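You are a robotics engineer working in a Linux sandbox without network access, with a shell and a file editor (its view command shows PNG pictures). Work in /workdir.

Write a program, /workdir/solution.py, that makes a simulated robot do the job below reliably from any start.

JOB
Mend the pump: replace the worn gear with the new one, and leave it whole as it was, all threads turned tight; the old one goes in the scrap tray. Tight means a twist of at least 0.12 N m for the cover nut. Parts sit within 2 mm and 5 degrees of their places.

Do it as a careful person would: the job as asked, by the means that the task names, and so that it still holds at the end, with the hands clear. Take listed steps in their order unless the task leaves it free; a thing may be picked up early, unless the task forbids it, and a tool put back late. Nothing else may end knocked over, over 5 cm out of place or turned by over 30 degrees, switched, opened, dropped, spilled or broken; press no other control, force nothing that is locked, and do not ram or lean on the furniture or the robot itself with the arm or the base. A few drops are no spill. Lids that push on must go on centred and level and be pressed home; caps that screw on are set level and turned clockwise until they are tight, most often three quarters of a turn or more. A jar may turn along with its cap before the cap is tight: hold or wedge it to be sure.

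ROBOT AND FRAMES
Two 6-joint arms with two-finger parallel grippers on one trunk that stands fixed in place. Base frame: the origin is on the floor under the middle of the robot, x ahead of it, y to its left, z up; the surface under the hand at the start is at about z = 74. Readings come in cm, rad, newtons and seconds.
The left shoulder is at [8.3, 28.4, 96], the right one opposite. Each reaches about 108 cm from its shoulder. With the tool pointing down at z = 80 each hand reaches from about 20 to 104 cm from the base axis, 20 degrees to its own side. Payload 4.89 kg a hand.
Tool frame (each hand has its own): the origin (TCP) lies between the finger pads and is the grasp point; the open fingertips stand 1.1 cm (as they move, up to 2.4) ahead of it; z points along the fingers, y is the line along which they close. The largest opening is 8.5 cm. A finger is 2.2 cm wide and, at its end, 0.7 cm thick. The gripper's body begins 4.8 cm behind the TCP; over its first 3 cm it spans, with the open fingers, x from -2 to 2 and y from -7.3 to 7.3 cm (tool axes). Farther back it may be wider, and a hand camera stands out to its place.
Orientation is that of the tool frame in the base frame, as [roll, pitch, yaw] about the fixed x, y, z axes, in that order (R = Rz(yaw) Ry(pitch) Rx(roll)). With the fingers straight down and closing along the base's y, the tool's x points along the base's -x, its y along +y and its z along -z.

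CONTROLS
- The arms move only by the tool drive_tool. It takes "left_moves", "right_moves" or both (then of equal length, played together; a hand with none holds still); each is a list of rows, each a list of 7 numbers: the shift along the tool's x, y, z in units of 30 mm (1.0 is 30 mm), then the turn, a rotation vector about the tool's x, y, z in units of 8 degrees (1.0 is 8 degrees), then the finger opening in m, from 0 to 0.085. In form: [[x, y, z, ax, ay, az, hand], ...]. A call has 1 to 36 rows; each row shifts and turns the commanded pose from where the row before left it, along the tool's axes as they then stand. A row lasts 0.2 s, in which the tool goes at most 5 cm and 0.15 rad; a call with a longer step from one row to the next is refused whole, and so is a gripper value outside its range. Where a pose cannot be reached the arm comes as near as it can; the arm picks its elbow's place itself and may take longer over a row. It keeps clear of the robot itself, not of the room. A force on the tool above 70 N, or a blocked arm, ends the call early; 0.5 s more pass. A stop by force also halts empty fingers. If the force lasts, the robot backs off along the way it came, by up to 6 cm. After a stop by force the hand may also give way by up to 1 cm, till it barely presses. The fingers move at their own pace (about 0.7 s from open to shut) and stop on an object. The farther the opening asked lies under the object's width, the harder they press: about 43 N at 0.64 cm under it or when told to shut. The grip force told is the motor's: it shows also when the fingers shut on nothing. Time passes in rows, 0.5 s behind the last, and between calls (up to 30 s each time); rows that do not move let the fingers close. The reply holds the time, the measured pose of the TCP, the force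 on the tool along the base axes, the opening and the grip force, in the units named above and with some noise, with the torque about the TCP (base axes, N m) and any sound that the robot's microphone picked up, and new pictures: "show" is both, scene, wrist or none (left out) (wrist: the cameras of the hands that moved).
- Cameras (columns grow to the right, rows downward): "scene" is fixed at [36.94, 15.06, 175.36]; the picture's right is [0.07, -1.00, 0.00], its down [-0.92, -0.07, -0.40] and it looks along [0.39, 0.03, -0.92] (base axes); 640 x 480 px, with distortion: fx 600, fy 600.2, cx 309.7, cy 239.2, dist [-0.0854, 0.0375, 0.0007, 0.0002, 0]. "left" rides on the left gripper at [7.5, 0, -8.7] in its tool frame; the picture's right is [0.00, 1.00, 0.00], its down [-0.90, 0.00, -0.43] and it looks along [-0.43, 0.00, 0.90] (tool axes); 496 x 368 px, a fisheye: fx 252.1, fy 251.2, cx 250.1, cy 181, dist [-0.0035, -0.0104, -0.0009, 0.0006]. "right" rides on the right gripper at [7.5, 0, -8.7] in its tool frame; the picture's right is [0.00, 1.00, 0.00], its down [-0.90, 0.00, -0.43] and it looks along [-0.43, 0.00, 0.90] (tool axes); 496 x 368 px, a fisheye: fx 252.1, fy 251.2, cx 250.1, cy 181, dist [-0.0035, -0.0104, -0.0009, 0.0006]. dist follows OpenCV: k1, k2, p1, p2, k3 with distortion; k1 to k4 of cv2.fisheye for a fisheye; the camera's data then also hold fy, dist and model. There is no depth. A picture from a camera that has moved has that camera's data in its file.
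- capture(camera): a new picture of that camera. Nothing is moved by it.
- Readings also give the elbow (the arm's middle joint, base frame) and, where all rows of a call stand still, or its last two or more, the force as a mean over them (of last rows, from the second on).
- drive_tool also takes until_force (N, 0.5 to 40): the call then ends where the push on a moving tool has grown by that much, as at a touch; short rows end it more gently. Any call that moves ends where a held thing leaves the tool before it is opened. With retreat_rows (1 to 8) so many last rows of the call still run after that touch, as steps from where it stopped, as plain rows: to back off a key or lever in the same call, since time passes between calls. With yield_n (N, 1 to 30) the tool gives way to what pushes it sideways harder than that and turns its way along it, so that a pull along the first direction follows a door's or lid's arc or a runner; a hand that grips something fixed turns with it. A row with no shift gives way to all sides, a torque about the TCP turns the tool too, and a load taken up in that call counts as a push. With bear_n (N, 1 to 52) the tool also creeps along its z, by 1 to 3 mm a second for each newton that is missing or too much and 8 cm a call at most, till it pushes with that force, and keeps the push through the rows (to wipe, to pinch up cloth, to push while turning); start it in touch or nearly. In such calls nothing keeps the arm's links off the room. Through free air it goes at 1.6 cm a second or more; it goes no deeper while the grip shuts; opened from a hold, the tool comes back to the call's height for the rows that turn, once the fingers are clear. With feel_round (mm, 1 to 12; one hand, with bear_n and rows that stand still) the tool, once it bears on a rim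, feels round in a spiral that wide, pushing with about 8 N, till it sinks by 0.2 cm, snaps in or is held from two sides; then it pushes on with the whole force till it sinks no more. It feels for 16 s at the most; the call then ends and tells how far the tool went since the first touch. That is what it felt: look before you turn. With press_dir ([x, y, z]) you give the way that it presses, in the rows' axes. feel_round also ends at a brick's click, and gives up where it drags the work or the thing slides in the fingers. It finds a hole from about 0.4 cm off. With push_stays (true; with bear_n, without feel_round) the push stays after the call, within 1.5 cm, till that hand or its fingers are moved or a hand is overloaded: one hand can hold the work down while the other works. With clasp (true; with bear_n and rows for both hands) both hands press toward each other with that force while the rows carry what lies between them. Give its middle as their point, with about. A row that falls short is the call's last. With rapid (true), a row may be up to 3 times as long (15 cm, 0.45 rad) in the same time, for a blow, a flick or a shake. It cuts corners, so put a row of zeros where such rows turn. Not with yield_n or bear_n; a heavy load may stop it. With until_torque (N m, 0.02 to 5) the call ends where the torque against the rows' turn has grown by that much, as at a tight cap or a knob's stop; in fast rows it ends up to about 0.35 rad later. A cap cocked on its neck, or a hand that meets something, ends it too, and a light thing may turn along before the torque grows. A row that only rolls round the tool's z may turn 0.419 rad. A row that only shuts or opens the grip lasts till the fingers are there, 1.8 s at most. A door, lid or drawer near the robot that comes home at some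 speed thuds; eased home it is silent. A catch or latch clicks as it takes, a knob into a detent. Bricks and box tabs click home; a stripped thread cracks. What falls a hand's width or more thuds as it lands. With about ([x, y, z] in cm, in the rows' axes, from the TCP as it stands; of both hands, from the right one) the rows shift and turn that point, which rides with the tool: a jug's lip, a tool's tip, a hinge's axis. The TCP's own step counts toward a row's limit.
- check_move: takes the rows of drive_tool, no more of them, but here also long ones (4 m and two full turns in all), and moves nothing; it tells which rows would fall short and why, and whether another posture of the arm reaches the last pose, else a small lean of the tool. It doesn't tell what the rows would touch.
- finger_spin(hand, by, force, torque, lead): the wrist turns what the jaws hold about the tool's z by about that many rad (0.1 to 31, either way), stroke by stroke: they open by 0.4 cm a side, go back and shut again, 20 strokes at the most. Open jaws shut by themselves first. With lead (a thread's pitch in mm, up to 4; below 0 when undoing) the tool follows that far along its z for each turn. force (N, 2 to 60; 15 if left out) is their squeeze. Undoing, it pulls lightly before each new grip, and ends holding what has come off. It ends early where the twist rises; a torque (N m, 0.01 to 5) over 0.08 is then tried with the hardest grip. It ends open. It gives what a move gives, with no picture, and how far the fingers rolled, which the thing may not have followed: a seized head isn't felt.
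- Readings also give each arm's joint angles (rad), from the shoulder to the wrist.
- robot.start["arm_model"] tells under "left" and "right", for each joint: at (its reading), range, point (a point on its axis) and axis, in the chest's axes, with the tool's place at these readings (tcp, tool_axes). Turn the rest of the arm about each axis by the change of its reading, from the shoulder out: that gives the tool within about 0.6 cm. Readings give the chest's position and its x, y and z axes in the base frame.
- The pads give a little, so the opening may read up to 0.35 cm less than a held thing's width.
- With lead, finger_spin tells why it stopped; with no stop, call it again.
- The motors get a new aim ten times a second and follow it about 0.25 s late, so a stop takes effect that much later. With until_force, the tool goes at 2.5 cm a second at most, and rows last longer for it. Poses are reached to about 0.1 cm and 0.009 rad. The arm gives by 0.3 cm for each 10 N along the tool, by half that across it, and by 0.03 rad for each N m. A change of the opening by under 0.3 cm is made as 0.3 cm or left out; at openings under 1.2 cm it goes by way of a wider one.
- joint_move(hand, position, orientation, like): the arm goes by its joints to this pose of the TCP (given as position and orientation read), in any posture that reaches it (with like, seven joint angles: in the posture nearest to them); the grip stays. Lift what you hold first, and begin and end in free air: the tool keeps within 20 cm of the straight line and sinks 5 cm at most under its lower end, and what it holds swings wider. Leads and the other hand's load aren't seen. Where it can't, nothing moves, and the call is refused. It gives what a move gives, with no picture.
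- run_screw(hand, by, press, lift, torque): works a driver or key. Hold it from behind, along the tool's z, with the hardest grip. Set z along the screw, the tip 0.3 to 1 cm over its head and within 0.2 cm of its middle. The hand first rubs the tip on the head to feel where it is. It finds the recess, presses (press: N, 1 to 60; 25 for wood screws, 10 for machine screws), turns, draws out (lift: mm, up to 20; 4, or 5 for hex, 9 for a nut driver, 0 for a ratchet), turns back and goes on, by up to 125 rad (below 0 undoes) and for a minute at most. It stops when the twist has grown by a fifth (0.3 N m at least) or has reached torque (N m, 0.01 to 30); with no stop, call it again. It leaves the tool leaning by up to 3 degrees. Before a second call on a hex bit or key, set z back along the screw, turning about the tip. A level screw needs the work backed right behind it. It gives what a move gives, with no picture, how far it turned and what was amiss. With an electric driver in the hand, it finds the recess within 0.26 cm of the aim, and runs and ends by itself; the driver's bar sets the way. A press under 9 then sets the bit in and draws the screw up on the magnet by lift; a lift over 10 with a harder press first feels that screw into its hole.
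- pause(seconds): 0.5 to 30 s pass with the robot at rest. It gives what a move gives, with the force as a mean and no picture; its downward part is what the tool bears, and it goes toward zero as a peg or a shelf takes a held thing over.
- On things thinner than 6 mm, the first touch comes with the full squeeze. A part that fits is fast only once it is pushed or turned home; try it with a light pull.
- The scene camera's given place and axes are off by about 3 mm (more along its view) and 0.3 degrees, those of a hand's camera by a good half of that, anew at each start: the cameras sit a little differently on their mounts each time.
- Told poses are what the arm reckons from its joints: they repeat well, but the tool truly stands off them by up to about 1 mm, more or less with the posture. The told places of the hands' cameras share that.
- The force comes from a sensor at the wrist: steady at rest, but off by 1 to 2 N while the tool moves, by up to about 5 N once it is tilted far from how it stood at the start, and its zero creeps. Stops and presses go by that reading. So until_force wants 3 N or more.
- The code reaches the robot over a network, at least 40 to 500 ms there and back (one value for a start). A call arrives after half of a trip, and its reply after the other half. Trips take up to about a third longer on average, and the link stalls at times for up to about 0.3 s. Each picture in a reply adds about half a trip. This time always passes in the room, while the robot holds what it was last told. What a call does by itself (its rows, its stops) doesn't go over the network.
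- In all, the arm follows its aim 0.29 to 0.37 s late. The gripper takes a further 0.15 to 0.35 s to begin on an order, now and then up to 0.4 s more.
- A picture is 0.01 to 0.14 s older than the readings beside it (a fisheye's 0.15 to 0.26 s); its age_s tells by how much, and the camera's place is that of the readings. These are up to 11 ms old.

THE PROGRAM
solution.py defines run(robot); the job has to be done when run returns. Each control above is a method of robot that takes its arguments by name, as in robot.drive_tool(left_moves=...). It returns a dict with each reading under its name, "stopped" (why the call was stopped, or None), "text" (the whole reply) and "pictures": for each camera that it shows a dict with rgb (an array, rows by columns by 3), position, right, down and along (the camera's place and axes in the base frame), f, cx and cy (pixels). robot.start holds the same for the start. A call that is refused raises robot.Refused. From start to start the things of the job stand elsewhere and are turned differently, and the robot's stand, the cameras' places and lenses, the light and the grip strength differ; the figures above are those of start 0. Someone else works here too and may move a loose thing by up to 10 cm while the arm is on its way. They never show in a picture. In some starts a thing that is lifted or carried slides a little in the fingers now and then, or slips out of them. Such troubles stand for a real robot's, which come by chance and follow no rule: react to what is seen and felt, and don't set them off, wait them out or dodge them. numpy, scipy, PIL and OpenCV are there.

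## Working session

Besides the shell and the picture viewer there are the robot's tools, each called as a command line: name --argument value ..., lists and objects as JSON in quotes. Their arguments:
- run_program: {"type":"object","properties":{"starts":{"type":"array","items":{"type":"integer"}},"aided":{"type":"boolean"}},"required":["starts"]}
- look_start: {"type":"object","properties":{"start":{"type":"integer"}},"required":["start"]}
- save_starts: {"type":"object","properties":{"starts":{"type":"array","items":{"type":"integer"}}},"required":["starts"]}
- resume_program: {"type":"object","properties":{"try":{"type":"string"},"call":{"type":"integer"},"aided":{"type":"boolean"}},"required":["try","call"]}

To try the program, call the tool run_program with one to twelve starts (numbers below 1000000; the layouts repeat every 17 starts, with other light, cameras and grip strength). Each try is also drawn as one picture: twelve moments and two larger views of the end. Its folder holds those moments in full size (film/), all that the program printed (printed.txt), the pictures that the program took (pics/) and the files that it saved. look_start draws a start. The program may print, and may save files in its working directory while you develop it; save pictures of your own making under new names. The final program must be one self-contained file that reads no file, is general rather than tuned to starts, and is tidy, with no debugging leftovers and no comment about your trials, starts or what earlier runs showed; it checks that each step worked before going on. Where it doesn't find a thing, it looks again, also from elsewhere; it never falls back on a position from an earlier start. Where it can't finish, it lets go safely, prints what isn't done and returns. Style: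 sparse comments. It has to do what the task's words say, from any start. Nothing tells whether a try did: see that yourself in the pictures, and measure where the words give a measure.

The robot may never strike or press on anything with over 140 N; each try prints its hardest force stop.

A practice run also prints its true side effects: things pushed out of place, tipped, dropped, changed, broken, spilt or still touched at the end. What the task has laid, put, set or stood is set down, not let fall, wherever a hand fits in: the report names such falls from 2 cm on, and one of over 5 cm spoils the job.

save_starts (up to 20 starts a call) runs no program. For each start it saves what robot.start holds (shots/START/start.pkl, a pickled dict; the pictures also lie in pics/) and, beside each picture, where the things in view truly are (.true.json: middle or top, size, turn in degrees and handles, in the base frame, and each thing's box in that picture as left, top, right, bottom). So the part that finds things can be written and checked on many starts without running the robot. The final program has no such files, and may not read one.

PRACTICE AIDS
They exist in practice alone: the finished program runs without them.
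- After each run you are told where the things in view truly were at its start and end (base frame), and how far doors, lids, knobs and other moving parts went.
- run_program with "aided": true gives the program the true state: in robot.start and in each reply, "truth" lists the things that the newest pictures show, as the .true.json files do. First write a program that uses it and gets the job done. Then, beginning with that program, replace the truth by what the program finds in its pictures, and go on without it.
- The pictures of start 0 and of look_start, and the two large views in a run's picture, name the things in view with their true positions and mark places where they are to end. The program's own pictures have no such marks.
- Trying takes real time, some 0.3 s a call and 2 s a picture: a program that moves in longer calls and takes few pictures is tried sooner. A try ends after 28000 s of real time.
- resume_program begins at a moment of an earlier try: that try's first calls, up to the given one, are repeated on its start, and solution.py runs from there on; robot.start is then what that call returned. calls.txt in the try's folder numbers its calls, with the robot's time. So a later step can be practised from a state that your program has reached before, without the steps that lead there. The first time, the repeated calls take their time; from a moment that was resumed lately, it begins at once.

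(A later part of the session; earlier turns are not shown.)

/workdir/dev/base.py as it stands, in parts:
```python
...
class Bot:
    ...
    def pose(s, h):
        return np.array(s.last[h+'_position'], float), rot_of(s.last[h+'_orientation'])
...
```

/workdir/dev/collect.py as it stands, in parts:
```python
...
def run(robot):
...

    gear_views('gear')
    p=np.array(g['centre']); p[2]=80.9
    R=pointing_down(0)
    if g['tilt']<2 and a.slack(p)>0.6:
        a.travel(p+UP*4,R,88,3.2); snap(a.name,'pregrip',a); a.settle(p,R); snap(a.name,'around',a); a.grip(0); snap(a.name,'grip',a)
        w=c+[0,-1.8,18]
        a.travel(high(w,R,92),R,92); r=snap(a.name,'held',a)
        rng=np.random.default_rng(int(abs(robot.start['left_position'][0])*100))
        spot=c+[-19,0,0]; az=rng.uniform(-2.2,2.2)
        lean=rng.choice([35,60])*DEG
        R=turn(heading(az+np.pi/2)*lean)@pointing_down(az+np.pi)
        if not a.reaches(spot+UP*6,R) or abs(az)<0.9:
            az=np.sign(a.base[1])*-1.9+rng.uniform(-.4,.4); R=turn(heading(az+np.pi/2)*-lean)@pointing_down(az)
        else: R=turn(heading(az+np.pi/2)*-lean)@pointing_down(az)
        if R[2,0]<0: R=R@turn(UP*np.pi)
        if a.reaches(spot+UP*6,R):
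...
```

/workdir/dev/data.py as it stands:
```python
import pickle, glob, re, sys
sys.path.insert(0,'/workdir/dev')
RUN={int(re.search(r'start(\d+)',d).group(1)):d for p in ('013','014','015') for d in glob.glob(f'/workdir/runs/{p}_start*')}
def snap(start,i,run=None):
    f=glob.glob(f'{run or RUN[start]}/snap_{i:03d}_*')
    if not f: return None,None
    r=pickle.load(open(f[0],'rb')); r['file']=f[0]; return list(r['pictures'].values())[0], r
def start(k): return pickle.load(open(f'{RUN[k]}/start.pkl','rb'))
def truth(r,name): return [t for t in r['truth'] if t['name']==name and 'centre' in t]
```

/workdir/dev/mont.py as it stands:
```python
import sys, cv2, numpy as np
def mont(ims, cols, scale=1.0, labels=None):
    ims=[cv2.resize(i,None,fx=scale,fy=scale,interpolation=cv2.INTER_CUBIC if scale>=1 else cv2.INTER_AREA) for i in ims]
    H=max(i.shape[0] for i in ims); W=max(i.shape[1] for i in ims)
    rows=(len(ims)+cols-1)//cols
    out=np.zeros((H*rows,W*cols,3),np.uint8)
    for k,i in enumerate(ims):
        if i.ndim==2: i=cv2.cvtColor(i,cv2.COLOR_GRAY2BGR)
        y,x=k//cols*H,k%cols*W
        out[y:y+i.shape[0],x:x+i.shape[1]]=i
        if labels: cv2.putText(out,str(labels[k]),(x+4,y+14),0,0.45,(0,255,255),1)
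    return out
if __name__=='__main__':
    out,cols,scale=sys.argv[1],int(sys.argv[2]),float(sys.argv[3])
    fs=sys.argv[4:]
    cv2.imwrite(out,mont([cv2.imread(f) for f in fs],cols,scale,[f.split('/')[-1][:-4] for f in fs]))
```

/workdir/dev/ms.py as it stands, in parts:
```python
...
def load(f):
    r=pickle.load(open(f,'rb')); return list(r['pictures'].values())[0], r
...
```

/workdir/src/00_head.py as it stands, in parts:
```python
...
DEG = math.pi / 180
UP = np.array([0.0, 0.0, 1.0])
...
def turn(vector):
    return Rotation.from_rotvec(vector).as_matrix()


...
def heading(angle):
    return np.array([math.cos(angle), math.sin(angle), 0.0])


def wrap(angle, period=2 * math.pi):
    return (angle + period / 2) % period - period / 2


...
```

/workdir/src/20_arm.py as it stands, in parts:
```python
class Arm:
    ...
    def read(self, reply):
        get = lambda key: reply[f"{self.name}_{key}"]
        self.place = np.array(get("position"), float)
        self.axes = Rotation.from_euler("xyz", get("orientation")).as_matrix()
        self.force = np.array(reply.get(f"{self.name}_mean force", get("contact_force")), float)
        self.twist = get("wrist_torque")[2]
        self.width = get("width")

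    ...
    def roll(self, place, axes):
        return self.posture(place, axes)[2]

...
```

View /workdir/v/a.png

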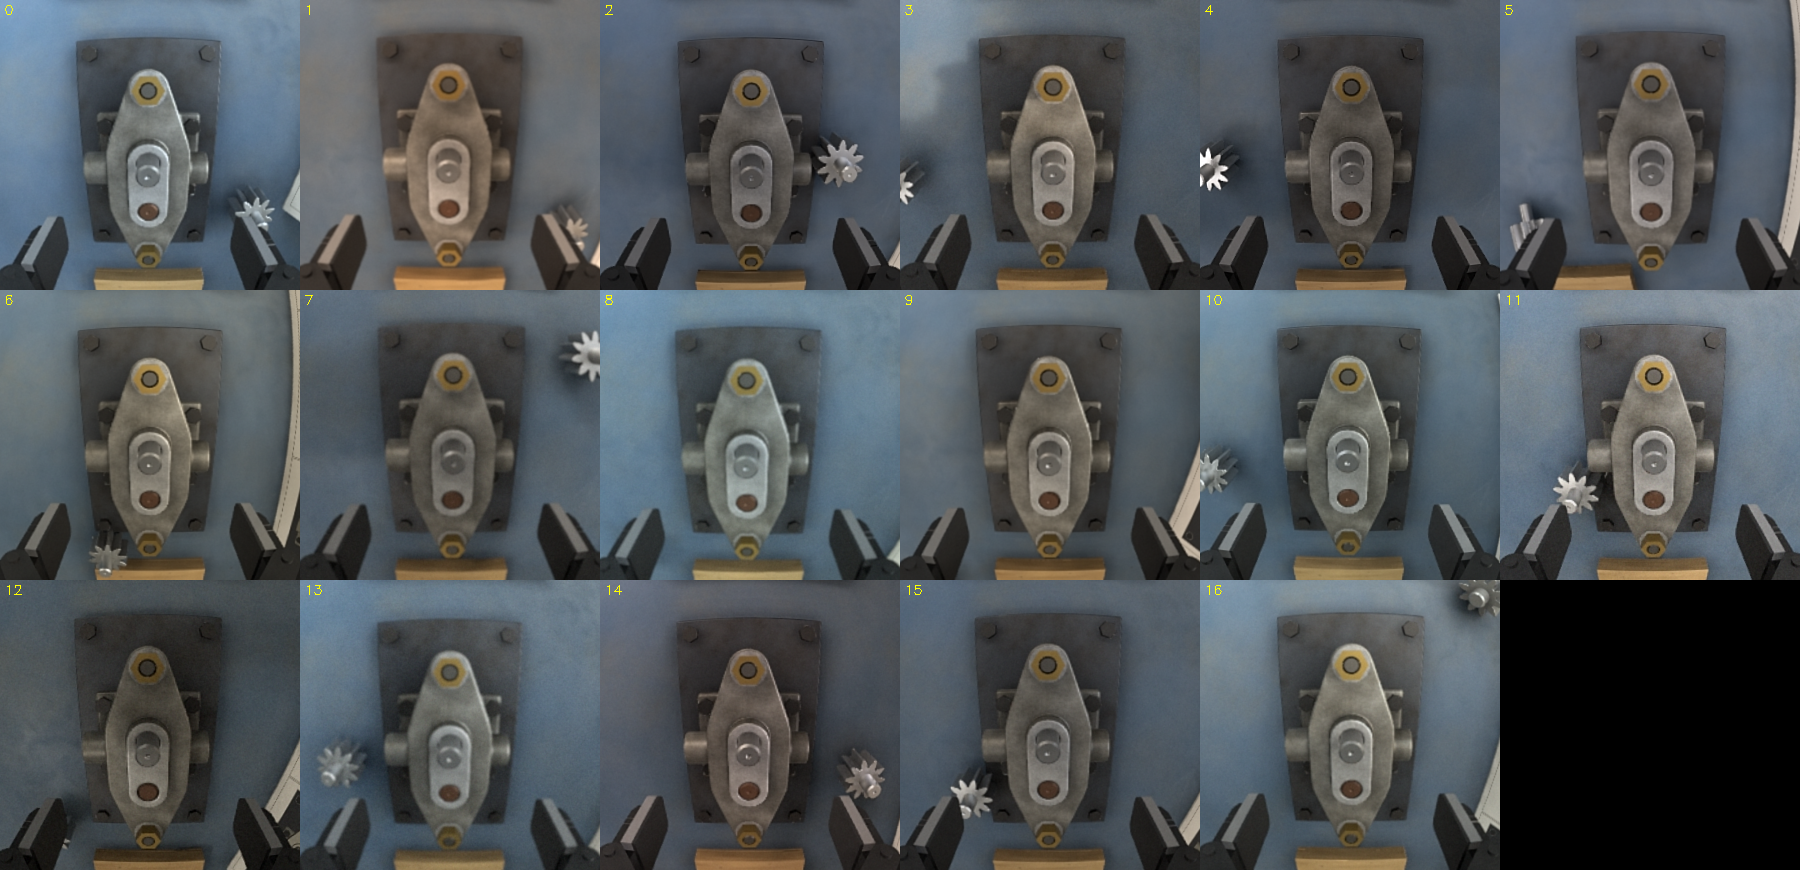

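View /workdir/v/b.png

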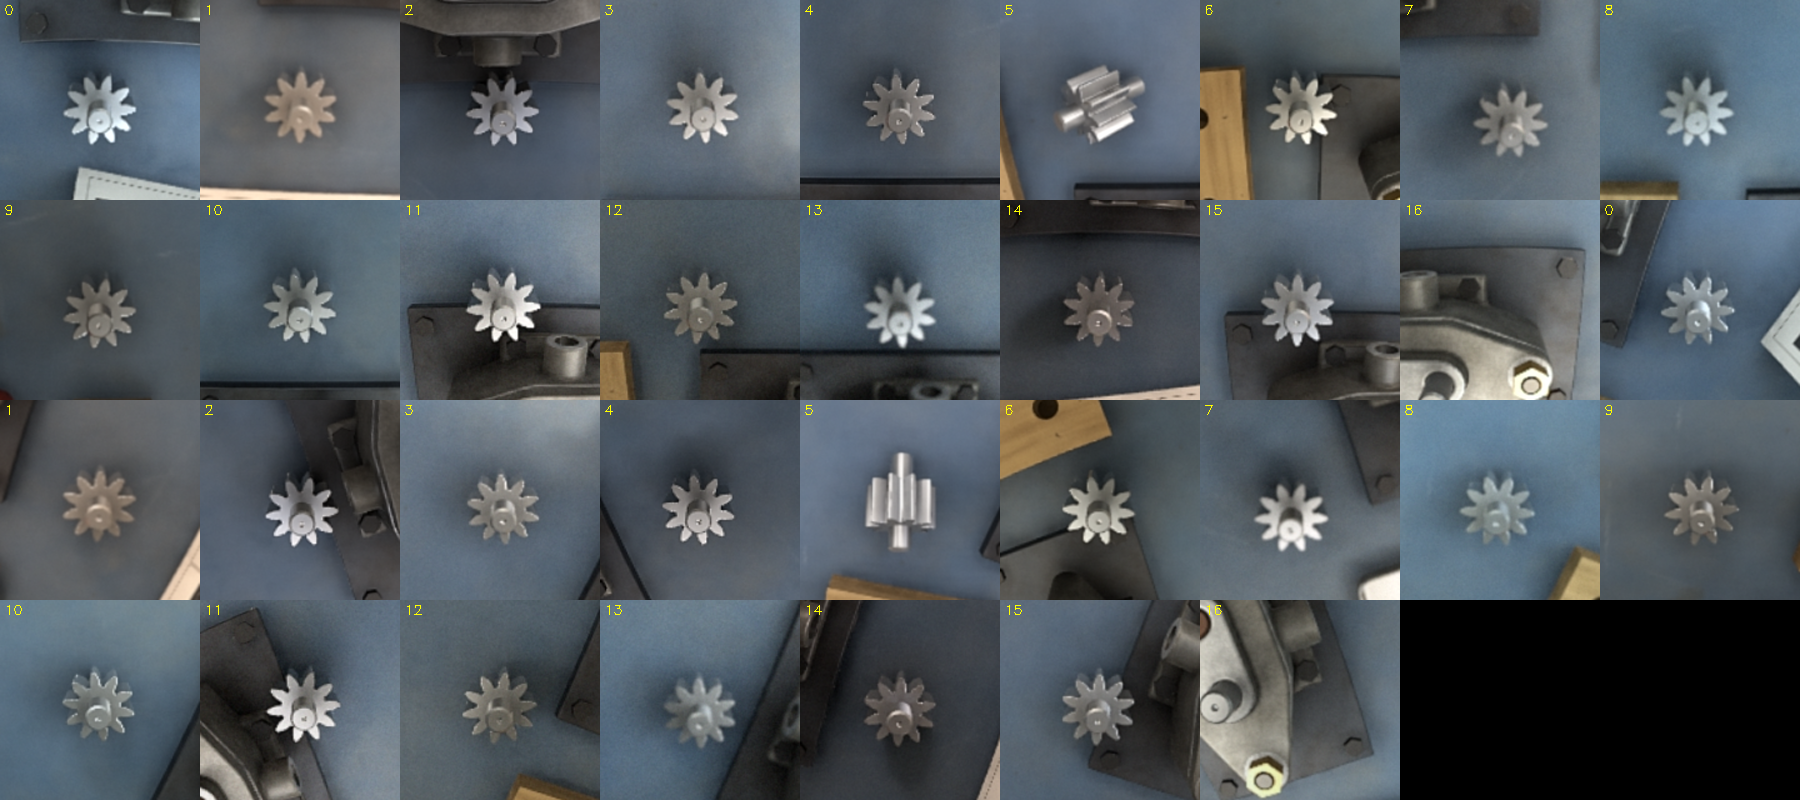

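```bash
cd /workdir && cat > src/10_vision.py <<'E'


class Pose:
    def __init__(self, place, axes=np.eye(3), score=0.0):
        self.place, self.axes, self.score = np.array(place, float), axes, score

    def at(self, points):
        return self.place + np.asarray(points, float) @ self.axes.T

    def within(self, points):
        return (points - self.place) @ self.axes

    def nudged(self, change):
        return Pose(self.place + change[:3], turn(change[3:]) @ self.axes, self.score)

    @property
    def yaw(self):
        return math.atan2(self.axes[1, 0], self.axes[0, 0])

    @property
    def tilt(self):
        return math.acos(np.clip(self.axes[2, 2], -1, 1))


class View:
    """A picture and its camera; mount is the camera's error in its own axes."""

    def __init__(self, picture, mount=np.zeros(6)):
        self.image = np.log(np.asarray(picture["rgb"], np.float32) + 25)
        u, _, v = np.linalg.svd(np.array([picture["right"], picture["down"], picture["along"]], float).T)
        self.told = Pose(picture["position"], u @ v)
        self.focal = np.array([picture["f"], picture.get("fy", picture["f"])])
        self.centre = np.array([picture["cx"], picture["cy"]])
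        self.dist = list(picture.get("dist", [])) + [0.0] * 5
        self.fisheye = picture.get("model") == "fisheye"
        self.set_mount(mount)

    def set_mount(self, mount):
        self.camera = Pose(self.told.at(mount[:3]), self.told.axes @ turn(mount[3:]))

    def pixel(self, points):
        q, k = self.camera.within(points), self.dist
        if self.fisheye:
            r = np.maximum(np.hypot(q[..., 0], q[..., 1]), 1e-9)
            angle = np.arctan2(r, q[..., 2])
            s = np.minimum(angle, 1.4) ** 2
            flat = q[..., :2] * (angle * (1 + s * (k[0] + s * (k[1] + s * (k[2] + s * k[3])))) / r)[..., None]
        else:
            x, y = np.moveaxis(q[..., :2] / np.maximum(q[..., 2:], 1e-3), -1, 0)
            s = x * x + y * y
            g = 1 + s * (k[0] + s * (k[1] + s * k[4]))
            flat = np.stack([x * g + 2 * k[2] * x * y + k[3] * (s + 2 * x * x),
                             y * g + 2 * k[3] * x * y + k[2] * (s + 2 * y * y)], -1)
        return flat * self.focal + self.centre

    def inside(self, pixels, margin=3):
        within = ((pixels > margin) & (pixels < np.array(self.image.shape[1::-1]) - 1 - margin)).all(-1)
        if self.fisheye:
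            within &= np.linalg.norm((pixels - self.centre) / self.focal, axis=-1) < 1.0
        return within

    def colours(self, pixels):
        return cv2.remap(self.image, pixels.astype(np.float32), None, cv2.INTER_CUBIC, borderMode=cv2.BORDER_REPLICATE)

    def plan(self, centre, count, cell):
        """The level plane through centre as a square map, first index along x, and where it is seen."""
        steps = (np.arange(count) - count // 2) * cell
        pixels = self.pixel(centre + np.stack(np.meshgrid(steps, steps, [0.0], indexing="ij"), -1)[:, :, 0])
        return self.colours(pixels), self.inside(pixels)


def circle(radius, x=0.0, y=0.0, corners=48):
    angles = np.arange(corners) * 2 * math.pi / corners
    return np.stack([x + radius * np.cos(angles), y + radius * np.sin(angles)], -1)


def hull(*outlines):
    points = np.concatenate(outlines)
    return points[cv2.convexHull(points.astype(np.float32), returnPoints=False)[:, 0]]


def rectangle(half_x, half_y):
    return np.array([[1, 1], [-1, 1], [-1, -1], [1, -1]]) * [half_x, half_y]


def along_outline(outline, spacing):
    """Evenly spread points of a closed outline, and its direction at each."""
    sides = np.roll(outline, -1, 0) - outline
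    lengths = np.linalg.norm(sides, axis=1)
    ends = np.cumsum(lengths)
    count = max(8, round(ends[-1] / spacing))
    way = (np.arange(count) + 0.5) * ends[-1] / count
    side = np.searchsorted(ends, way)
    directions = sides[side] / lengths[side, None]
    return outline[side] + directions * (way - ends[side] + lengths[side])[:, None], directions


class Shape:
    """Upright prisms (outline, bottom, top, kind), later ones replacing earlier ones where they overlap.

    Kinds: "top" shows its upper rim, "all" also its lower rim and sides, "hole" is cut out,
    "mass" only hides other edges.
    """
    CELL = 0.04

    def __init__(self, prisms, spacing=0.2):
        self.prisms, self.spacing = prisms, spacing
        self.half = int(max(np.abs(prism[0]).max() for prism in prisms) / self.CELL) + 4
        self.top = np.full((2 * self.half + 1,) * 2, -99, np.float32)
        self.bottom = -self.top
        rims = []
        for outline, bottom, top, kind in prisms:
            corners = [np.round((outline[:, ::-1] / self.CELL + self.half) * 16).astype(np.int32)]
            cv2.fillPoly(self.top, corners, bottom if kind == "hole" else top, shift=4)
            if kind != "hole":
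                cv2.fillPoly(self.bottom, corners, bottom, shift=4)
            points, directions = along_outline(outline, spacing)
            for z in {"mass": [], "all": [bottom, top]}.get(kind, [top]):
                rims.append(np.c_[points, np.full(len(points), z), directions, np.zeros(len(points))])
        self.top = cv2.erode(self.top, np.ones((3, 3), np.uint8)) - 0.05
        self.bottom = cv2.dilate(self.bottom, np.ones((3, 3), np.uint8)) + 0.05
        self.rims = np.concatenate(rims)
        self.radius = np.linalg.norm(self.rims[:, :3], axis=1).max()
        self.steps = np.cumsum(np.linspace(0.1, self.radius / 6, 20))

    def edges(self, eye):
        """Points and directions of the edges that show from the eye, in the shape's own frame."""
        found = [self.rims]
        for outline, bottom, top, kind in self.prisms:
            if kind == "all":
                sides, rays = np.roll(outline, -1, 0) - outline, eye[:2] - outline
                facing = sides[:, 0] * rays[:, 1] - sides[:, 1] * rays[:, 0] > 0
                corners = outline[facing != np.roll(facing, 1)]
                heights = np.arange(bottom + self.spacing / 2, top, self.spacing)
                lines = np.zeros((len(corners), len(heights), 6))
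                lines[..., :2], lines[..., 2], lines[..., 5] = corners[:, None], heights, 1
                found.append(lines.reshape(-1, 6))
        found = np.concatenate(found)
        rays = eye - found[:, :3]
        rays /= np.linalg.norm(rays, axis=1, keepdims=True)
        path = found[:, None, :3] + rays[:, None] * self.steps[:, None]
        i, j = (np.clip(np.rint(path[..., k] / self.CELL).astype(int) + self.half, 0, 2 * self.half) for k in (0, 1))
        hidden = ((path[..., 2] < self.top[i, j]) & (path[..., 2] > self.bottom[i, j])).any(1)
        end_on = np.abs((rays * found[:, 3:]).sum(1)) > 0.93
        found = found[~hidden & ~end_on]
        return found[:, :3], found[:, 3:]


def gradients(image, sigma):
    """Gradient direction as a doubled angle, and its squared strength, summed over the colours."""
    smooth = cv2.GaussianBlur(image, (0, 0), sigma)
    slope = (cv2.Sobel(smooth, -1, 0, 1) + 1j * cv2.Sobel(smooth, -1, 1, 0)) / 8
    return (slope ** 2).mean(-1), (np.abs(slope) ** 2).mean(-1)


def scan(views, shape, guesses, reach, cell):
    """Slide each guessed pose up to reach along x and y. Returns the best pose of each, best first."""
    centre = np.mean([guess.place for guess in guesses], axis=0)
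    span = int(reach / cell)
    count = fft.next_fast_len(2 * int(span + 1.25 * shape.radius / cell) + 1)
    spectra = []
    for view in views:
        image, seen = view.plan(centre, count, cell)
        direction, strength = gradients(image, 0.7)
        field = direction / (strength + 3 * np.median(strength) + 0.012 ** 2) * seen
        spectra.append(fft.fft2(ndimage.gaussian_filter(field, 0.6).astype(np.complex64)))
    shifts = np.arange(-span, span + 1)
    results = []
    for guess in guesses:
        total = 0
        for view, spectrum in zip(views, spectra):
            eye = view.camera.place
            points, directions = shape.edges(guess.within(eye))
            rays, directions = guess.at(points) - eye, directions @ guess.axes.T
            cast = eye + rays * ((centre[2] - eye[2]) / rays[:, 2:]) - centre
            along = directions - rays * (directions[:, 2:] / rays[:, 2:])
            along = along[:, 0] + 1j * along[:, 1]
            weights = -along ** 2 / np.maximum(np.abs(along) ** 2, 0.6)
            template = np.zeros((count, count), np.complex64)
            np.add.at(template, tuple((np.rint(cast[:, :2] / cell).astype(int).T + count // 2) % count), weights)
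            total = total + spectrum * fft.fft2(template).conj() / np.float32(np.abs(weights).sum() + 1e-6)
        scores = fft.ifft2(total).real[np.ix_(shifts, shifts)] / len(views)
        i, j = np.unravel_index(scores.argmax(), scores.shape)
        results.append(Pose(guess.place + [shifts[i] * cell, shifts[j] * cell, 0], guess.axes, float(scores[i, j])))
    return sorted(results, key=lambda pose: -pose.score)


def match_edges(view, shape, pose, reach):
    """For each edge point: the picture's nearest strong edge across it, within reach pixels."""
    points, directions = shape.edges(pose.within(view.camera.place))
    pixels = view.pixel(pose.at(points))
    along = view.pixel(pose.at(points + 0.01 * directions)) - pixels
    keep = view.inside(pixels, reach + 2)
    points, pixels, along = points[keep], pixels[keep], along[keep]
    if not len(points):
        return points, pixels, pixels, np.zeros(0)
    along /= np.linalg.norm(along, axis=1, keepdims=True)
    normals = along[:, ::-1] * [1, -1]
    offsets = np.arange(-reach - 1, reach + 1.01, 0.25)
    strips = [view.colours((pixels + along * k)[:, None] + normals[:, None] * offsets[:, None]) for k in (-1, 0, 1)]
    slope = np.sqrt((ndimage.gaussian_filter1d(sum(strips) / 3, 2.0, axis=1, order=1) ** 2).mean(-1)) * 4
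    before, here, after = slope[:, 3:-5], slope[:, 4:-4], slope[:, 5:-3]
    peaks = (here > before) & (here >= after)
    merit = peaks * here / (here + 0.06) * np.exp(-0.5 * (offsets[4:-4] / (0.7 * reach)) ** 2)
    best = np.arange(len(points)), merit.argmax(1)
    a, b, c = before[best], here[best], after[best]
    shift = offsets[4:-4][best[1]] + 0.125 * (c - a) / np.maximum(2 * b - a - c, 1e-6) * peaks[best]
    return points, pixels + normals * shift[:, None], normals, peaks[best] * b ** 2 / (b ** 2 + 0.03 ** 2)


def fit(views, shape, pose, doubt, mount_doubt=None, reaches=(5, 4, 3, 2, 2, 2)):
    """Move a pose onto the pictures' edges; its score is the share of the edges that were found.

    doubt holds how far each of the three shifts and turns may be off. With mount_doubt the error
    of the camera's mount is fitted as well, and left in the views. Returns the pose and that error.
    """
    spread = np.r_[doubt, np.zeros(6) if mount_doubt is None else mount_doubt]
    free = np.flatnonzero(spread)
    state = np.zeros(12)

    def misses(state):
        moved = pose.nudged(state[:6])
        if mount_doubt is not None:
            for view in views:
                view.set_mount(state[6:])
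        return np.concatenate([((view.pixel(moved.at(points)) - pixels) * normals).sum(1)
                               for view, (points, pixels, normals, _) in zip(views, matches)])

    for reach in reaches:
        matches = [match_edges(view, shape, pose.nudged(state[:6]), reach) for view in views]
        trust = np.concatenate([match[3] for match in matches])
        if len(trust) < 12:
            return Pose(pose.place, pose.axes), state[6:]
        miss = misses(state)
        slopes = np.stack([(misses(state + 1e-4 * np.eye(12)[k]) - miss) / 1e-4 for k in free], 1)
        change = np.zeros(len(free))
        for _ in range(4):
            weights = 0.2 * trust / (1 + ((miss + slopes @ change) / (0.35 * reach)) ** 2) ** 2
            change = -np.linalg.solve((slopes.T * weights) @ slopes + np.diag(spread[free] ** -2),
                                      slopes.T @ (weights * miss) + state[free] / spread[free] ** 2)
        state[free] += change
        miss = misses(state)
    result = pose.nudged(state[:6])
    result.score = float(np.mean(trust * np.exp(-0.5 * (miss / 0.8) ** 2)))
    return result, state[6:]
E
cat > src/12_shapes.py <<'E'


TABLE = 74.0
STUD, SHAFT = 6.4, 1.8
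PUMP_HEIGHT = 6.2
COVER_OUTLINE = hull(circle(2.85, SHAFT), circle(2.85, -SHAFT), circle(1.3, STUD), circle(1.3, -STUD))
BOSS_OUTLINE = hull(circle(1.33, SHAFT), circle(1.33, -SHAFT))
TOOTH = [(1.35, -12), (1.8, -8), (2.15, -2.5), (2.15, 2.5), (1.8, 8), (1.35, 12)]
GEAR_OUTLINE = np.array([r * heading((36 * k + angle) * DEG)[:2] for k in range(10) for r, angle in TOOTH])
COVER_PRISMS = [(COVER_OUTLINE, 0, 1, "top"), (BOSS_OUTLINE, 0, 2, "top")]


def nut_prisms(x, z):
    return [(circle(0.98, corners=6) @ turn(UP * 30 * DEG)[:2, :2] + [x, 0], z, z + 1, "top"), (circle(0.5, x), z, z + 1, "hole")]


def pump_shape():
    prisms = [(rectangle(10.5, 6.2), -6.2, -5.2, "top"), (rectangle(1.4, 5.4), -6.2, -1, "mass")] + COVER_PRISMS
    prisms += nut_prisms(STUD, 1) + nut_prisms(-STUD, 1)
    prisms += [(circle(0.7, SHAFT), 0, 4, "top"), (circle(0.7, -SHAFT), 0, 2.1, "top")]
    return Shape(prisms, 0.3)


GEAR = Shape([(GEAR_OUTLINE, -1.5, 1.5, "all"), (circle(0.7), -2.7, 3.6, "all")])
E
cat > dev/lib.py <<'E'
import sys, glob
sys.path.insert(0,'/workdir/dev')
from data import *
from mont import mont
import time
exec(''.join(open(f).read() for f in sorted(glob.glob('/workdir/src/*.py'))))
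np.set_printoptions(precision=2,suppress=True,linewidth=160)
def rgb(view): return np.clip(np.exp(view.image)-25,0,255).astype(np.uint8)[...,::-1].copy()
def show(img,gain=1): return np.clip((np.exp(img)-25)*gain,0,255).astype(np.uint8)[...,::-1].copy()
def overlay(view,shape,pose,scale=3,half=None):
    pts,_=shape.edges(pose.within(view.camera.place)); px=view.pixel(pose.at(pts))
    im=cv2.resize(rgb(view),None,fx=scale,fy=scale,interpolation=cv2.INTER_CUBIC)
    for p in (px+.5)*scale-.5: cv2.circle(im,(int(round(p[0])),int(round(p[1]))),1,(0,255,0),-1)
    if half:
        c=((view.pixel(pose.place)+.5)*scale).astype(int); h=int(half*scale)
        im=cv2.getRectSubPix(im,(2*h,2*h),(float(c[0]),float(c[1])))
    return im
E
cat > dev/t_cal.py <<'E'
from lib import *
S=pump_shape()
res={}
for k in range(17):
    views=[View(snap(k,i)[0]) for i in range(5)]
    c=np.array(truth(start(k),'pump cover')[0]['centre']); c[2]=80.2
    t=time.time()
    p,m=fit(views,S,Pose(c+[.1,-.1,0],turn(UP*90*DEG)),[1,1,0,0,0,.1],[.3,.3,.4,.005,.005,.005],(6,5,4,3,3,2,2,2))
    print(k,snap(k,0)[1]['file'].split('_')[-3],p.place-c,round(np.degrees(p.yaw),2),round(p.score,2),m[:3],np.degrees(m[3:]),round(time.time()-t,2), np.array([fit([v],S,p,[1,1,0,0,0,.1],reaches=(2,2,2))[0].place[:2]-p.place[:2] for v in views]).ravel()*10)
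    res[k]=(p.place,p.axes,m)
    if k==0: cv2.imwrite('/workdir/v/a.png',mont([overlay(v,S,p,3,130) for v in views[1:3]],2))
pickle.dump(res,open('/workdir/dev/cal.pkl','wb'))
E
cd dev && python3 t_cal.py
```

```text
0 left [-0.1  -0.06  0.  ] 89.69 0.78 [ 0.05  0.04 -0.2 ] [-0.14  0.1   0.04] 0.26 [-0.08  0.12  0.05 -0.43 -0.12  0.12  0.09  0.03 -0.05 -0.04]
1 left [-0.05  0.    0.  ] 90.06 0.74 [ 0.08  0.18 -0.02] [-0.04  0.16  0.05] 0.19 [-0.43 -0.    0.14  0.2   0.01 -0.22  0.13  0.03 -0.44 -0.04]
2 right [-0.   -0.07  0.  ] 89.84 0.81 [-0.09 -0.08 -0.05] [0.02 0.11 0.05] 0.24 [-0.16 -0.05  0.08 -0.1  -0.05  0.24  0.15  0.05 -0.13 -0.08]
3 left [ 0.03 -0.    0.  ] 89.86 0.8 [-0.11  0.17 -0.05] [0.07 0.02 0.02] 0.24 [ 0.22 -0.04 -0.03 -0.13 -0.13  0.05 -0.04  0.14  0.23 -0.03]
4 right [0.   0.07 0.  ] 89.94 0.81 [-0.02  0.08  0.07] [0.06 0.19 0.1 ] 0.24 [-0.24 -0.13  0.08  0.07  0.01  0.14  0.13 -0.   -0.14 -0.26]
5 left [0.08 0.03 0.  ] 90.04 0.8 [-0.05  0.03  0.45] [-0.15  0.1   0.06] 0.23 [ 0.17 -0.   -0.11 -0.12 -0.01  0.16 -0.13  0.02  0.25 -0.17]
6 right [0.1  0.05 0.  ] 90.0 0.77 [ 0.    0.08 -0.24] [-0.17  0.06  0.03] 0.22 [ 0.36  0.17 -0.12 -0.14 -0.04  0.04 -0.19  0.01  0.56 -0.04]
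7 right [0.02 0.01 0.  ] 89.97 0.72 [-0.25  0.16  0.26] [-0.02  0.23  0.14] 0.18 [-0.11 -0.19  0.01  0.22  0.12  0.16 -0.03 -0.01  0.04 -0.29]
8 left [-0.02 -0.07  0.  ] 89.92 0.72 [0.2  0.04 0.  ] [ 0.13  0.01 -0.02] 0.17 [-0.18 -0.24  0.05  0.02 -0.17  0.05  0.11  0.03 -0.24  0.02]
9 left [0.   0.08 0.  ] 90.25 0.77 [-0.01  0.01 -0.17] [-0.15  0.11  0.06] 0.17 [-0.06  0.33 -0.   -0.09  0.06 -0.3   0.01 -0.06 -0.17  0.14]
10 left [-0.03  0.05  0.  ] 89.85 0.76 [ 0.22  0.26 -0.29] [ 0.11 -0.17 -0.11] 0.18 [ 0.25 -0.62 -0.07  0.25 -0.2   0.03  0.02  0.24  0.11 -0.15]
11 right [ 0.11 -0.13  0.  ] 90.0 0.8 [-0.13  0.11  0.14] [-0.06 -0.1  -0.03] 0.17 [ 0.17 -0.05 -0.07  0.02 -0.02 -0.07 -0.21  0.15  0.13 -0.24]
12 left [-0.07 -0.    0.  ] 90.02 0.8 [0.02 0.05 0.12] [-0.1   0.08  0.04] 0.16 [-0.07  0.16  0.05 -0.3  -0.06  0.13  0.05 -0.01 -0.03 -0.  ]
13 left [ 0.02 -0.01  0.  ] 89.66 0.67 [ 0.02 -0.04 -0.25] [0.04 0.04 0.01] 0.17 [ 0.33 -0.1  -0.11 -0.12 -0.02  0.28 -0.05 -0.06  0.38 -0.06]
14 left [0.02 0.05 0.  ] 89.96 0.75 [ 0.15  0.1  -0.24] [ 0.19 -0.02 -0.03] 0.18 [ 0.09 -0.04 -0.03  0.05  0.07 -0.04 -0.05 -0.01  0.13 -0.04]
15 left [0.07 0.04 0.  ] 90.1 0.76 [0.18 0.15 0.14] [ 0.09  0.04 -0.  ] 0.18 [ 0.4  -0.39 -0.11  0.15 -0.16 -0.06 -0.08  0.21  0.32 -0.01]
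16 right [0.06 0.05 0.  ] 89.99 0.79 [-0.06  0.09  0.13] [-0.26  0.09 -0.02] 0.17 [ 0.06  0.06 -0.02 -0.06 -0.11  0.07 -0.02  0.09  0.19 -0.22]
```

View /workdir/v/a.png

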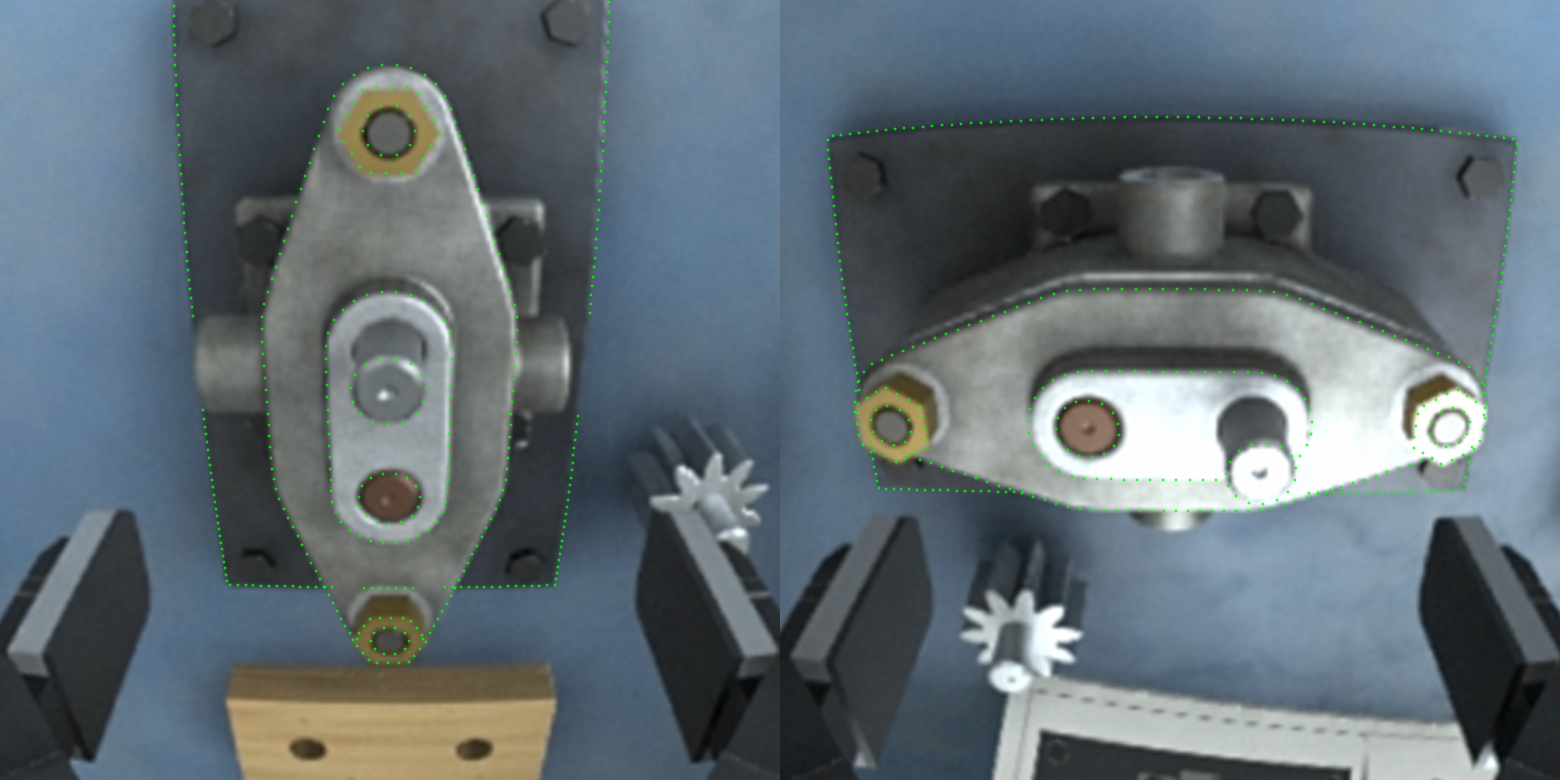

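```bash
cd /workdir/dev && cat > t_avg.py <<'E'
from lib import *
cal=pickle.load(open('cal.pkl','rb'))
acc=0;acc2=0;n=0
for k in range(17):
    if k in(5,16): continue
    m=cal[k][2]
    views=[View(snap(k,i)[0],m) for i in (5,6)]
    g=truth(snap(k,5)[1],'new gear')[0]; c=np.array(g['centre']); c[2]=76.7
    t=time.time()
    gs=[Pose(c+[.5,-.4,0],turn(UP*a*DEG)) for a in range(0,36,6)]
    r=scan(views,GEAR,gs,2,0.08); t1=time.time()-t
    p,_=fit(views,GEAR,r[0],[1,1,.3,0,0,.3],reaches=(3,2,2,2))
    off=cal[k][0]-np.array(truth(start(k),'pump cover')[0]['centre'])
    print(k,np.round([x.score for x in r],2),p.place-c-[*off[:2],0],round(np.degrees(wrap(p.yaw-g['yaw']*DEG,36*DEG)),1),round(p.score,2),round(t1,2))
    for v in views:
        for j in range(10):
            st=(np.arange(300)-149.5)*0.02
            G=np.stack(np.meshgrid(st,st,[1.5]),-1)[:,:,0]@turn(UP*j*36*DEG).T
            im=v.colours(v.pixel(p.at(G))).mean(-1); acc=acc+(im-im.mean())/im.std(); n+=1
im=acc/n; im=((im-im.min())/np.ptp(im)*255).astype(np.uint8)
im=cv2.cvtColor(cv2.resize(im,None,fx=3,fy=3,interpolation=cv2.INTER_CUBIC),cv2.COLOR_GRAY2BGR)
cv2.polylines(im,[np.round((GEAR_OUTLINE/0.02*3+449.5)*16).astype(np.int32)[:18]],False,(0,0,255),1,cv2.LINE_AA,4)
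cv2.imwrite('/workdir/v/a.png',im)
a=acc/n
for r in np.arange(1.1,2.3,.1):
    ang=np.arange(0,18.1,.25); prof=ndimage.map_coordinates(a,[149.5+r*np.sin(ang*DEG)/.02,149.5+r*np.cos(ang*DEG)/.02],order=3)
    d=np.abs(np.gradient(prof)); print(round(r,2),ang[d.argmax()],round(float(d.max()),3),end=' | ')
rr=np.arange(1,2.6,.01)
for an in(0,18):
    prof=ndimage.map_coordinates(a,[149.5+rr*np.sin(an*DEG)/.02,149.5+rr*np.cos(an*DEG)/.02],order=3); print(an,rr[np.abs(np.gradient(prof)).argmax()])
E
python3 t_avg.py
```

```text
0 [0.47 0.33 0.21 0.18 0.13 0.13] [ 0.04  0.02 -0.08] 0.1 0.73 0.03
1 [0.54 0.24 0.23 0.15 0.15 0.14] [-0.04  0.02 -0.03] 0.4 0.66 0.03
2 [0.49 0.4  0.22 0.22 0.14 0.13] [ 0.02 -0.01 -0.05] -0.8 0.8 0.04
3 [0.51 0.23 0.21 0.17 0.13 0.13] [-0.    0.05 -0.08] -0.1 0.73 0.04
4 [0.54 0.21 0.2  0.17 0.13 0.13] [ 0.01 -0.03 -0.07] -0.0 0.79 0.05
6 [0.57 0.24 0.23 0.18 0.16 0.14] [ 0.04  0.01 -0.04] -0.3 0.75 0.04
7 [0.52 0.28 0.23 0.19 0.17 0.12] [-0.01  0.02 -0.02] 0.6 0.63 0.05
8 [0.5  0.22 0.2  0.16 0.15 0.13] [ 0.02  0.11 -0.03] -0.0 0.64 0.04
9 [0.48 0.25 0.19 0.16 0.15 0.13] [-0.02  0.03  0.04] 0.2 0.69 0.04
10 [0.49 0.27 0.22 0.21 0.16 0.11] [ 0.04  0.03 -0.08] -0.4 0.75 0.05
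11 [0.5  0.36 0.22 0.19 0.15 0.11] [0.   0.01 0.01] -0.3 0.77 0.05
12 [0.5  0.21 0.2  0.15 0.15 0.1 ] [-0.01  0.04  0.04] -0.1 0.73 0.04
13 [0.48 0.29 0.2  0.2  0.15 0.1 ] [-0.03  0.05  0.03] -0.1 0.61 0.04
14 [0.49 0.26 0.22 0.16 0.12 0.11] [ 0.01 -0.04  0.04] -0.3 0.74 0.04
15 [0.54 0.22 0.22 0.15 0.15 0.12] [-0.03  0.    0.06] 0.6 0.72 0.04
1.1 6.0 0.002 | 1.2 14.5 0.004 | 1.3 13.25 0.045 | 1.4 13.0 0.106 | 1.5 12.25 0.121 | 1.6 11.25 0.122 | 1.7 9.75 0.123 | 1.8 8.25 0.128 | 1.9 6.75 0.129 | 2.0 5.0 0.13 | 2.1 3.5 0.106 | 2.2 2.5 0.028 | 0 2.140000000000001
18 1.3200000000000003
```

View /workdir/v/a.png

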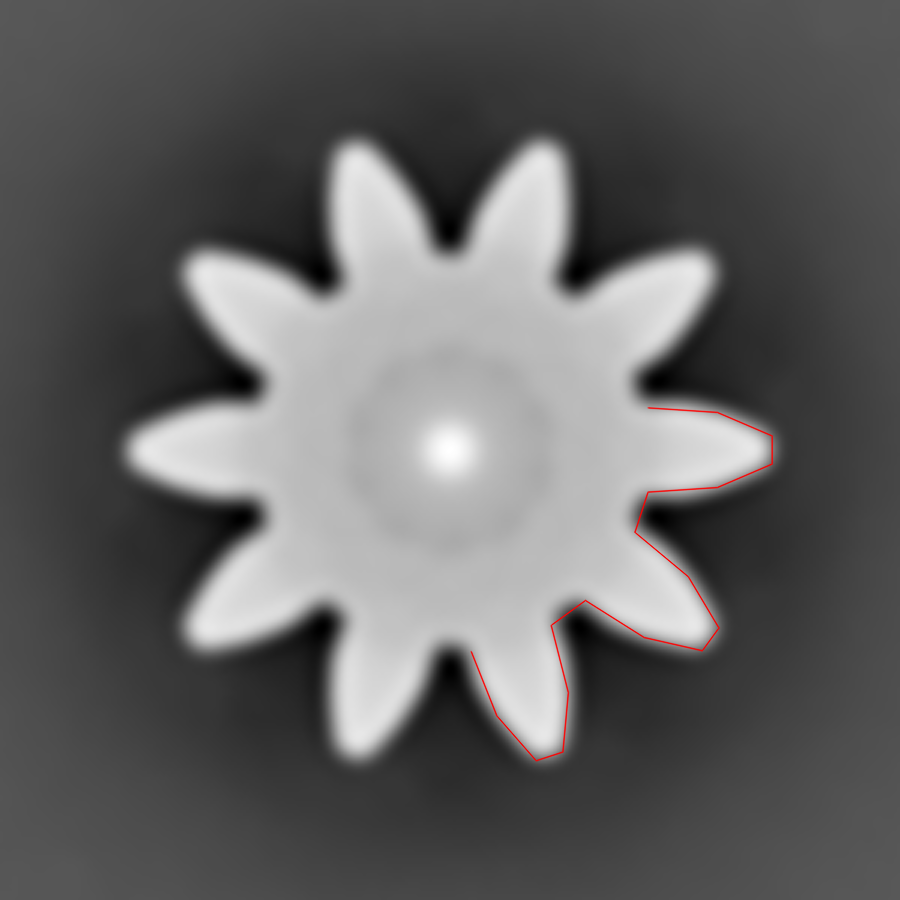

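```bash
cd /workdir && cat > src/12_shapes.py <<'E'


TABLE = 74.0
STUD, SHAFT = 6.4, 1.8
HOUSING = 6.2
COVER_OUTLINE = hull(circle(2.85, SHAFT), circle(2.85, -SHAFT), circle(1.3, STUD), circle(1.3, -STUD))
BOSS_OUTLINE = hull(circle(1.33, SHAFT), circle(1.33, -SHAFT))
TOOTH = [(1.32, -14), (1.6, -11.2), (1.85, -7.6), (2.15, -2.5), (2.15, 2.5), (1.85, 7.6), (1.6, 11.2), (1.32, 14)]
GEAR_OUTLINE = np.array([r * heading((36 * k + angle) * DEG)[:2] for k in range(10) for r, angle in TOOTH])


def nut_prisms(x, z):
    return [(circle(0.98, corners=6) @ turn(UP * 30 * DEG)[:2, :2] + [x, 0], z, z + 1, "top"), (circle(0.5, x), z, z + 1, "hole")]


def pump_shape():
    prisms = [(rectangle(10.5, 6.2), -6.2, -5.2, "top"), (rectangle(1.4, 5.4), -6.2, -1, "mass"),
              (COVER_OUTLINE, -5, 1, "top"), (BOSS_OUTLINE, -5, 2, "top")]
    prisms += nut_prisms(STUD, 1) + nut_prisms(-STUD, 1)
    prisms += [(circle(0.7, SHAFT), -5, 4, "top"), (circle(0.7, -SHAFT), -5, 2.1, "top")]
    return Shape(prisms, 0.3)


GEAR = Shape([(GEAR_OUTLINE, -1.5, 1.5, "all"), (circle(0.7), -2.7, 3.6, "all")])


def tipped(yaw, tilt, spin=0.0):
    return turn(UP * yaw) @ turn([0, tilt, 0]) @ turn(UP * spin)


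def resting(shape, place, axes):
    """The pose in which a shape with these axes rests on the point place."""
    return Pose(place - UP * (shape.rims[:, :3] @ axes[2]).min(), axes)


def gear_attitudes(step):
    upright = [tipped(yaw * DEG, 0) for yaw in range(0, 36, 6)]
    return upright + [tipped(yaw * DEG, tilt * DEG, 18 * DEG) for tilt in (44, 90, 123) for yaw in range(0, 360, step)]
E
cd dev && cat > t_ly.py <<'E'
from lib import *
cal=pickle.load(open('cal.pkl','rb'))
ims=[]
for k in range(17):
    if k in(16,): continue
    ids=(5,6) if k==5 else (13,14)
    if snap(k,ids[0])[0] is None: continue
    m=cal[k][2]
    views=[View(snap(k,i)[0],m) for i in ids]
    g=truth(snap(k,ids[1])[1],'new gear')[0]; c=np.array(g['centre']); c[2]=74
    t=time.time()
    gs=[resting(GEAR,c+[.5,-.4,0],a) for a in gear_attitudes(10)]
    r=scan(views,GEAR,gs,2,0.08); t1=time.time()-t
    ps=sorted([fit(views,GEAR,x,[1,1,.2,.15,.15,.2],reaches=(4,3,2,2,2))[0] for x in r[:4]],key=lambda p:-p.score); p=ps[0]
    off=cal[k][0]-np.array(truth(start(k),'pump cover')[0]['centre'])
    print(k,g['tilt'],[(round(x.score,2),round(x.tilt/DEG)) for x in r[:4]],p.at([0,0,.45])-g['centre']-[*off[:2],0],round(p.tilt/DEG,1),round(np.degrees(wrap(math.atan2(p.axes[2,1],p.axes[2,0]),36*DEG))),[round(p.score,2) for p in ps],round(t1,2))
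    ims.append(overlay(views[0],GEAR,p,3,50))
cv2.imwrite('/workdir/v/a.png',mont(ims,6))
E
python3 t_ly.py
```

```text
0 45 [(0.33, 44), (0.26, 123), (0.25, 44), (0.24, 90)] [-0.04  0.02  0.04] 43.4 -18 [0.61, 0.59, 0.44, 0.35] 0.39
1 90 [(0.5, 90), (0.41, 90), (0.38, 90), (0.35, 90)] [ 0.09 -0.11 -0.  ] 86.0 -12 [0.51, 0.44, 0.41, 0.32] 0.25
2 90 [(0.52, 90), (0.45, 90), (0.27, 90), (0.26, 90)] [ 0.    0.07 -0.01] 88.8 -18 [0.56, 0.53, 0.5, 0.48] 0.25
3 90 [(0.45, 90), (0.38, 90), (0.37, 90), (0.28, 90)] [-0.23 -0.64 -0.16] 91.0 17 [0.58, 0.56, 0.56, 0.55] 0.23
4 44 [(0.28, 44), (0.22, 90), (0.21, 44), (0.2, 123)] [ 0.07 -0.01  0.02] 40.7 -17 [0.63, 0.5, 0.42, 0.36] 0.36
5 123 [(0.39, 123), (0.34, 123), (0.29, 44), (0.28, 90)] [ 0.04 -0.06 -0.08] 127.0 -17 [0.51, 0.45, 0.44, 0.42] 0.41
6 44 [(0.24, 44), (0.22, 123), (0.21, 90), (0.21, 90)] [ 0.03 -0.01 -0.  ] 41.6 16 [0.59, 0.42, 0.36, 0.34] 0.34
7 44 [(0.28, 44), (0.21, 123), (0.19, 90), (0.18, 90)] [0.03 0.08 0.07] 41.9 17 [0.47, 0.33, 0.29, 0.27] 0.41
8 45 [(0.31, 44), (0.27, 44), (0.25, 123), (0.23, 123)] [ 0.08 -0.1   0.21] 42.8 -18 [0.43, 0.38, 0.37, 0.34] 0.41
9 44 [(0.37, 44), (0.24, 90), (0.23, 90), (0.23, 123)] [-0.03 -0.01  0.06] 43.0 15 [0.59, 0.38, 0.31, 0.28] 0.36
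10 44 [(0.37, 44), (0.27, 123), (0.26, 90), (0.22, 90)] [-0.1  -0.03  0.  ] 43.2 17 [0.67, 0.48, 0.37, 0.35] 0.38
11 90 [(0.48, 90), (0.41, 90), (0.28, 90), (0.27, 123)] [ 0.01  0.06 -0.09] 89.7 -14 [0.63, 0.6, 0.56, 0.46] 0.36
12 90 [(0.45, 90), (0.39, 90), (0.33, 90), (0.28, 90)] [ 0.08 -0.04 -0.13] 92.0 -18 [0.56, 0.56, 0.54, 0.53] 0.35
13 44 [(0.26, 44), (0.24, 123), (0.22, 44), (0.21, 90)] [0.04 0.14 0.26] 44.3 -18 [0.44, 0.42, 0.42, 0.31] 0.37
14 43 [(0.24, 44), (0.21, 44), (0.19, 44), (0.19, 90)] [ 0.24 -0.09  0.07] 43.2 11 [0.44, 0.41, 0.35, 0.34] 0.46
15 90 [(0.49, 90), (0.39, 90), (0.32, 90), (0.27, 123)] [ 0.12 -0.04 -0.08] 91.5 -13 [0.47, 0.42, 0.42, 0.39] 0.41
```

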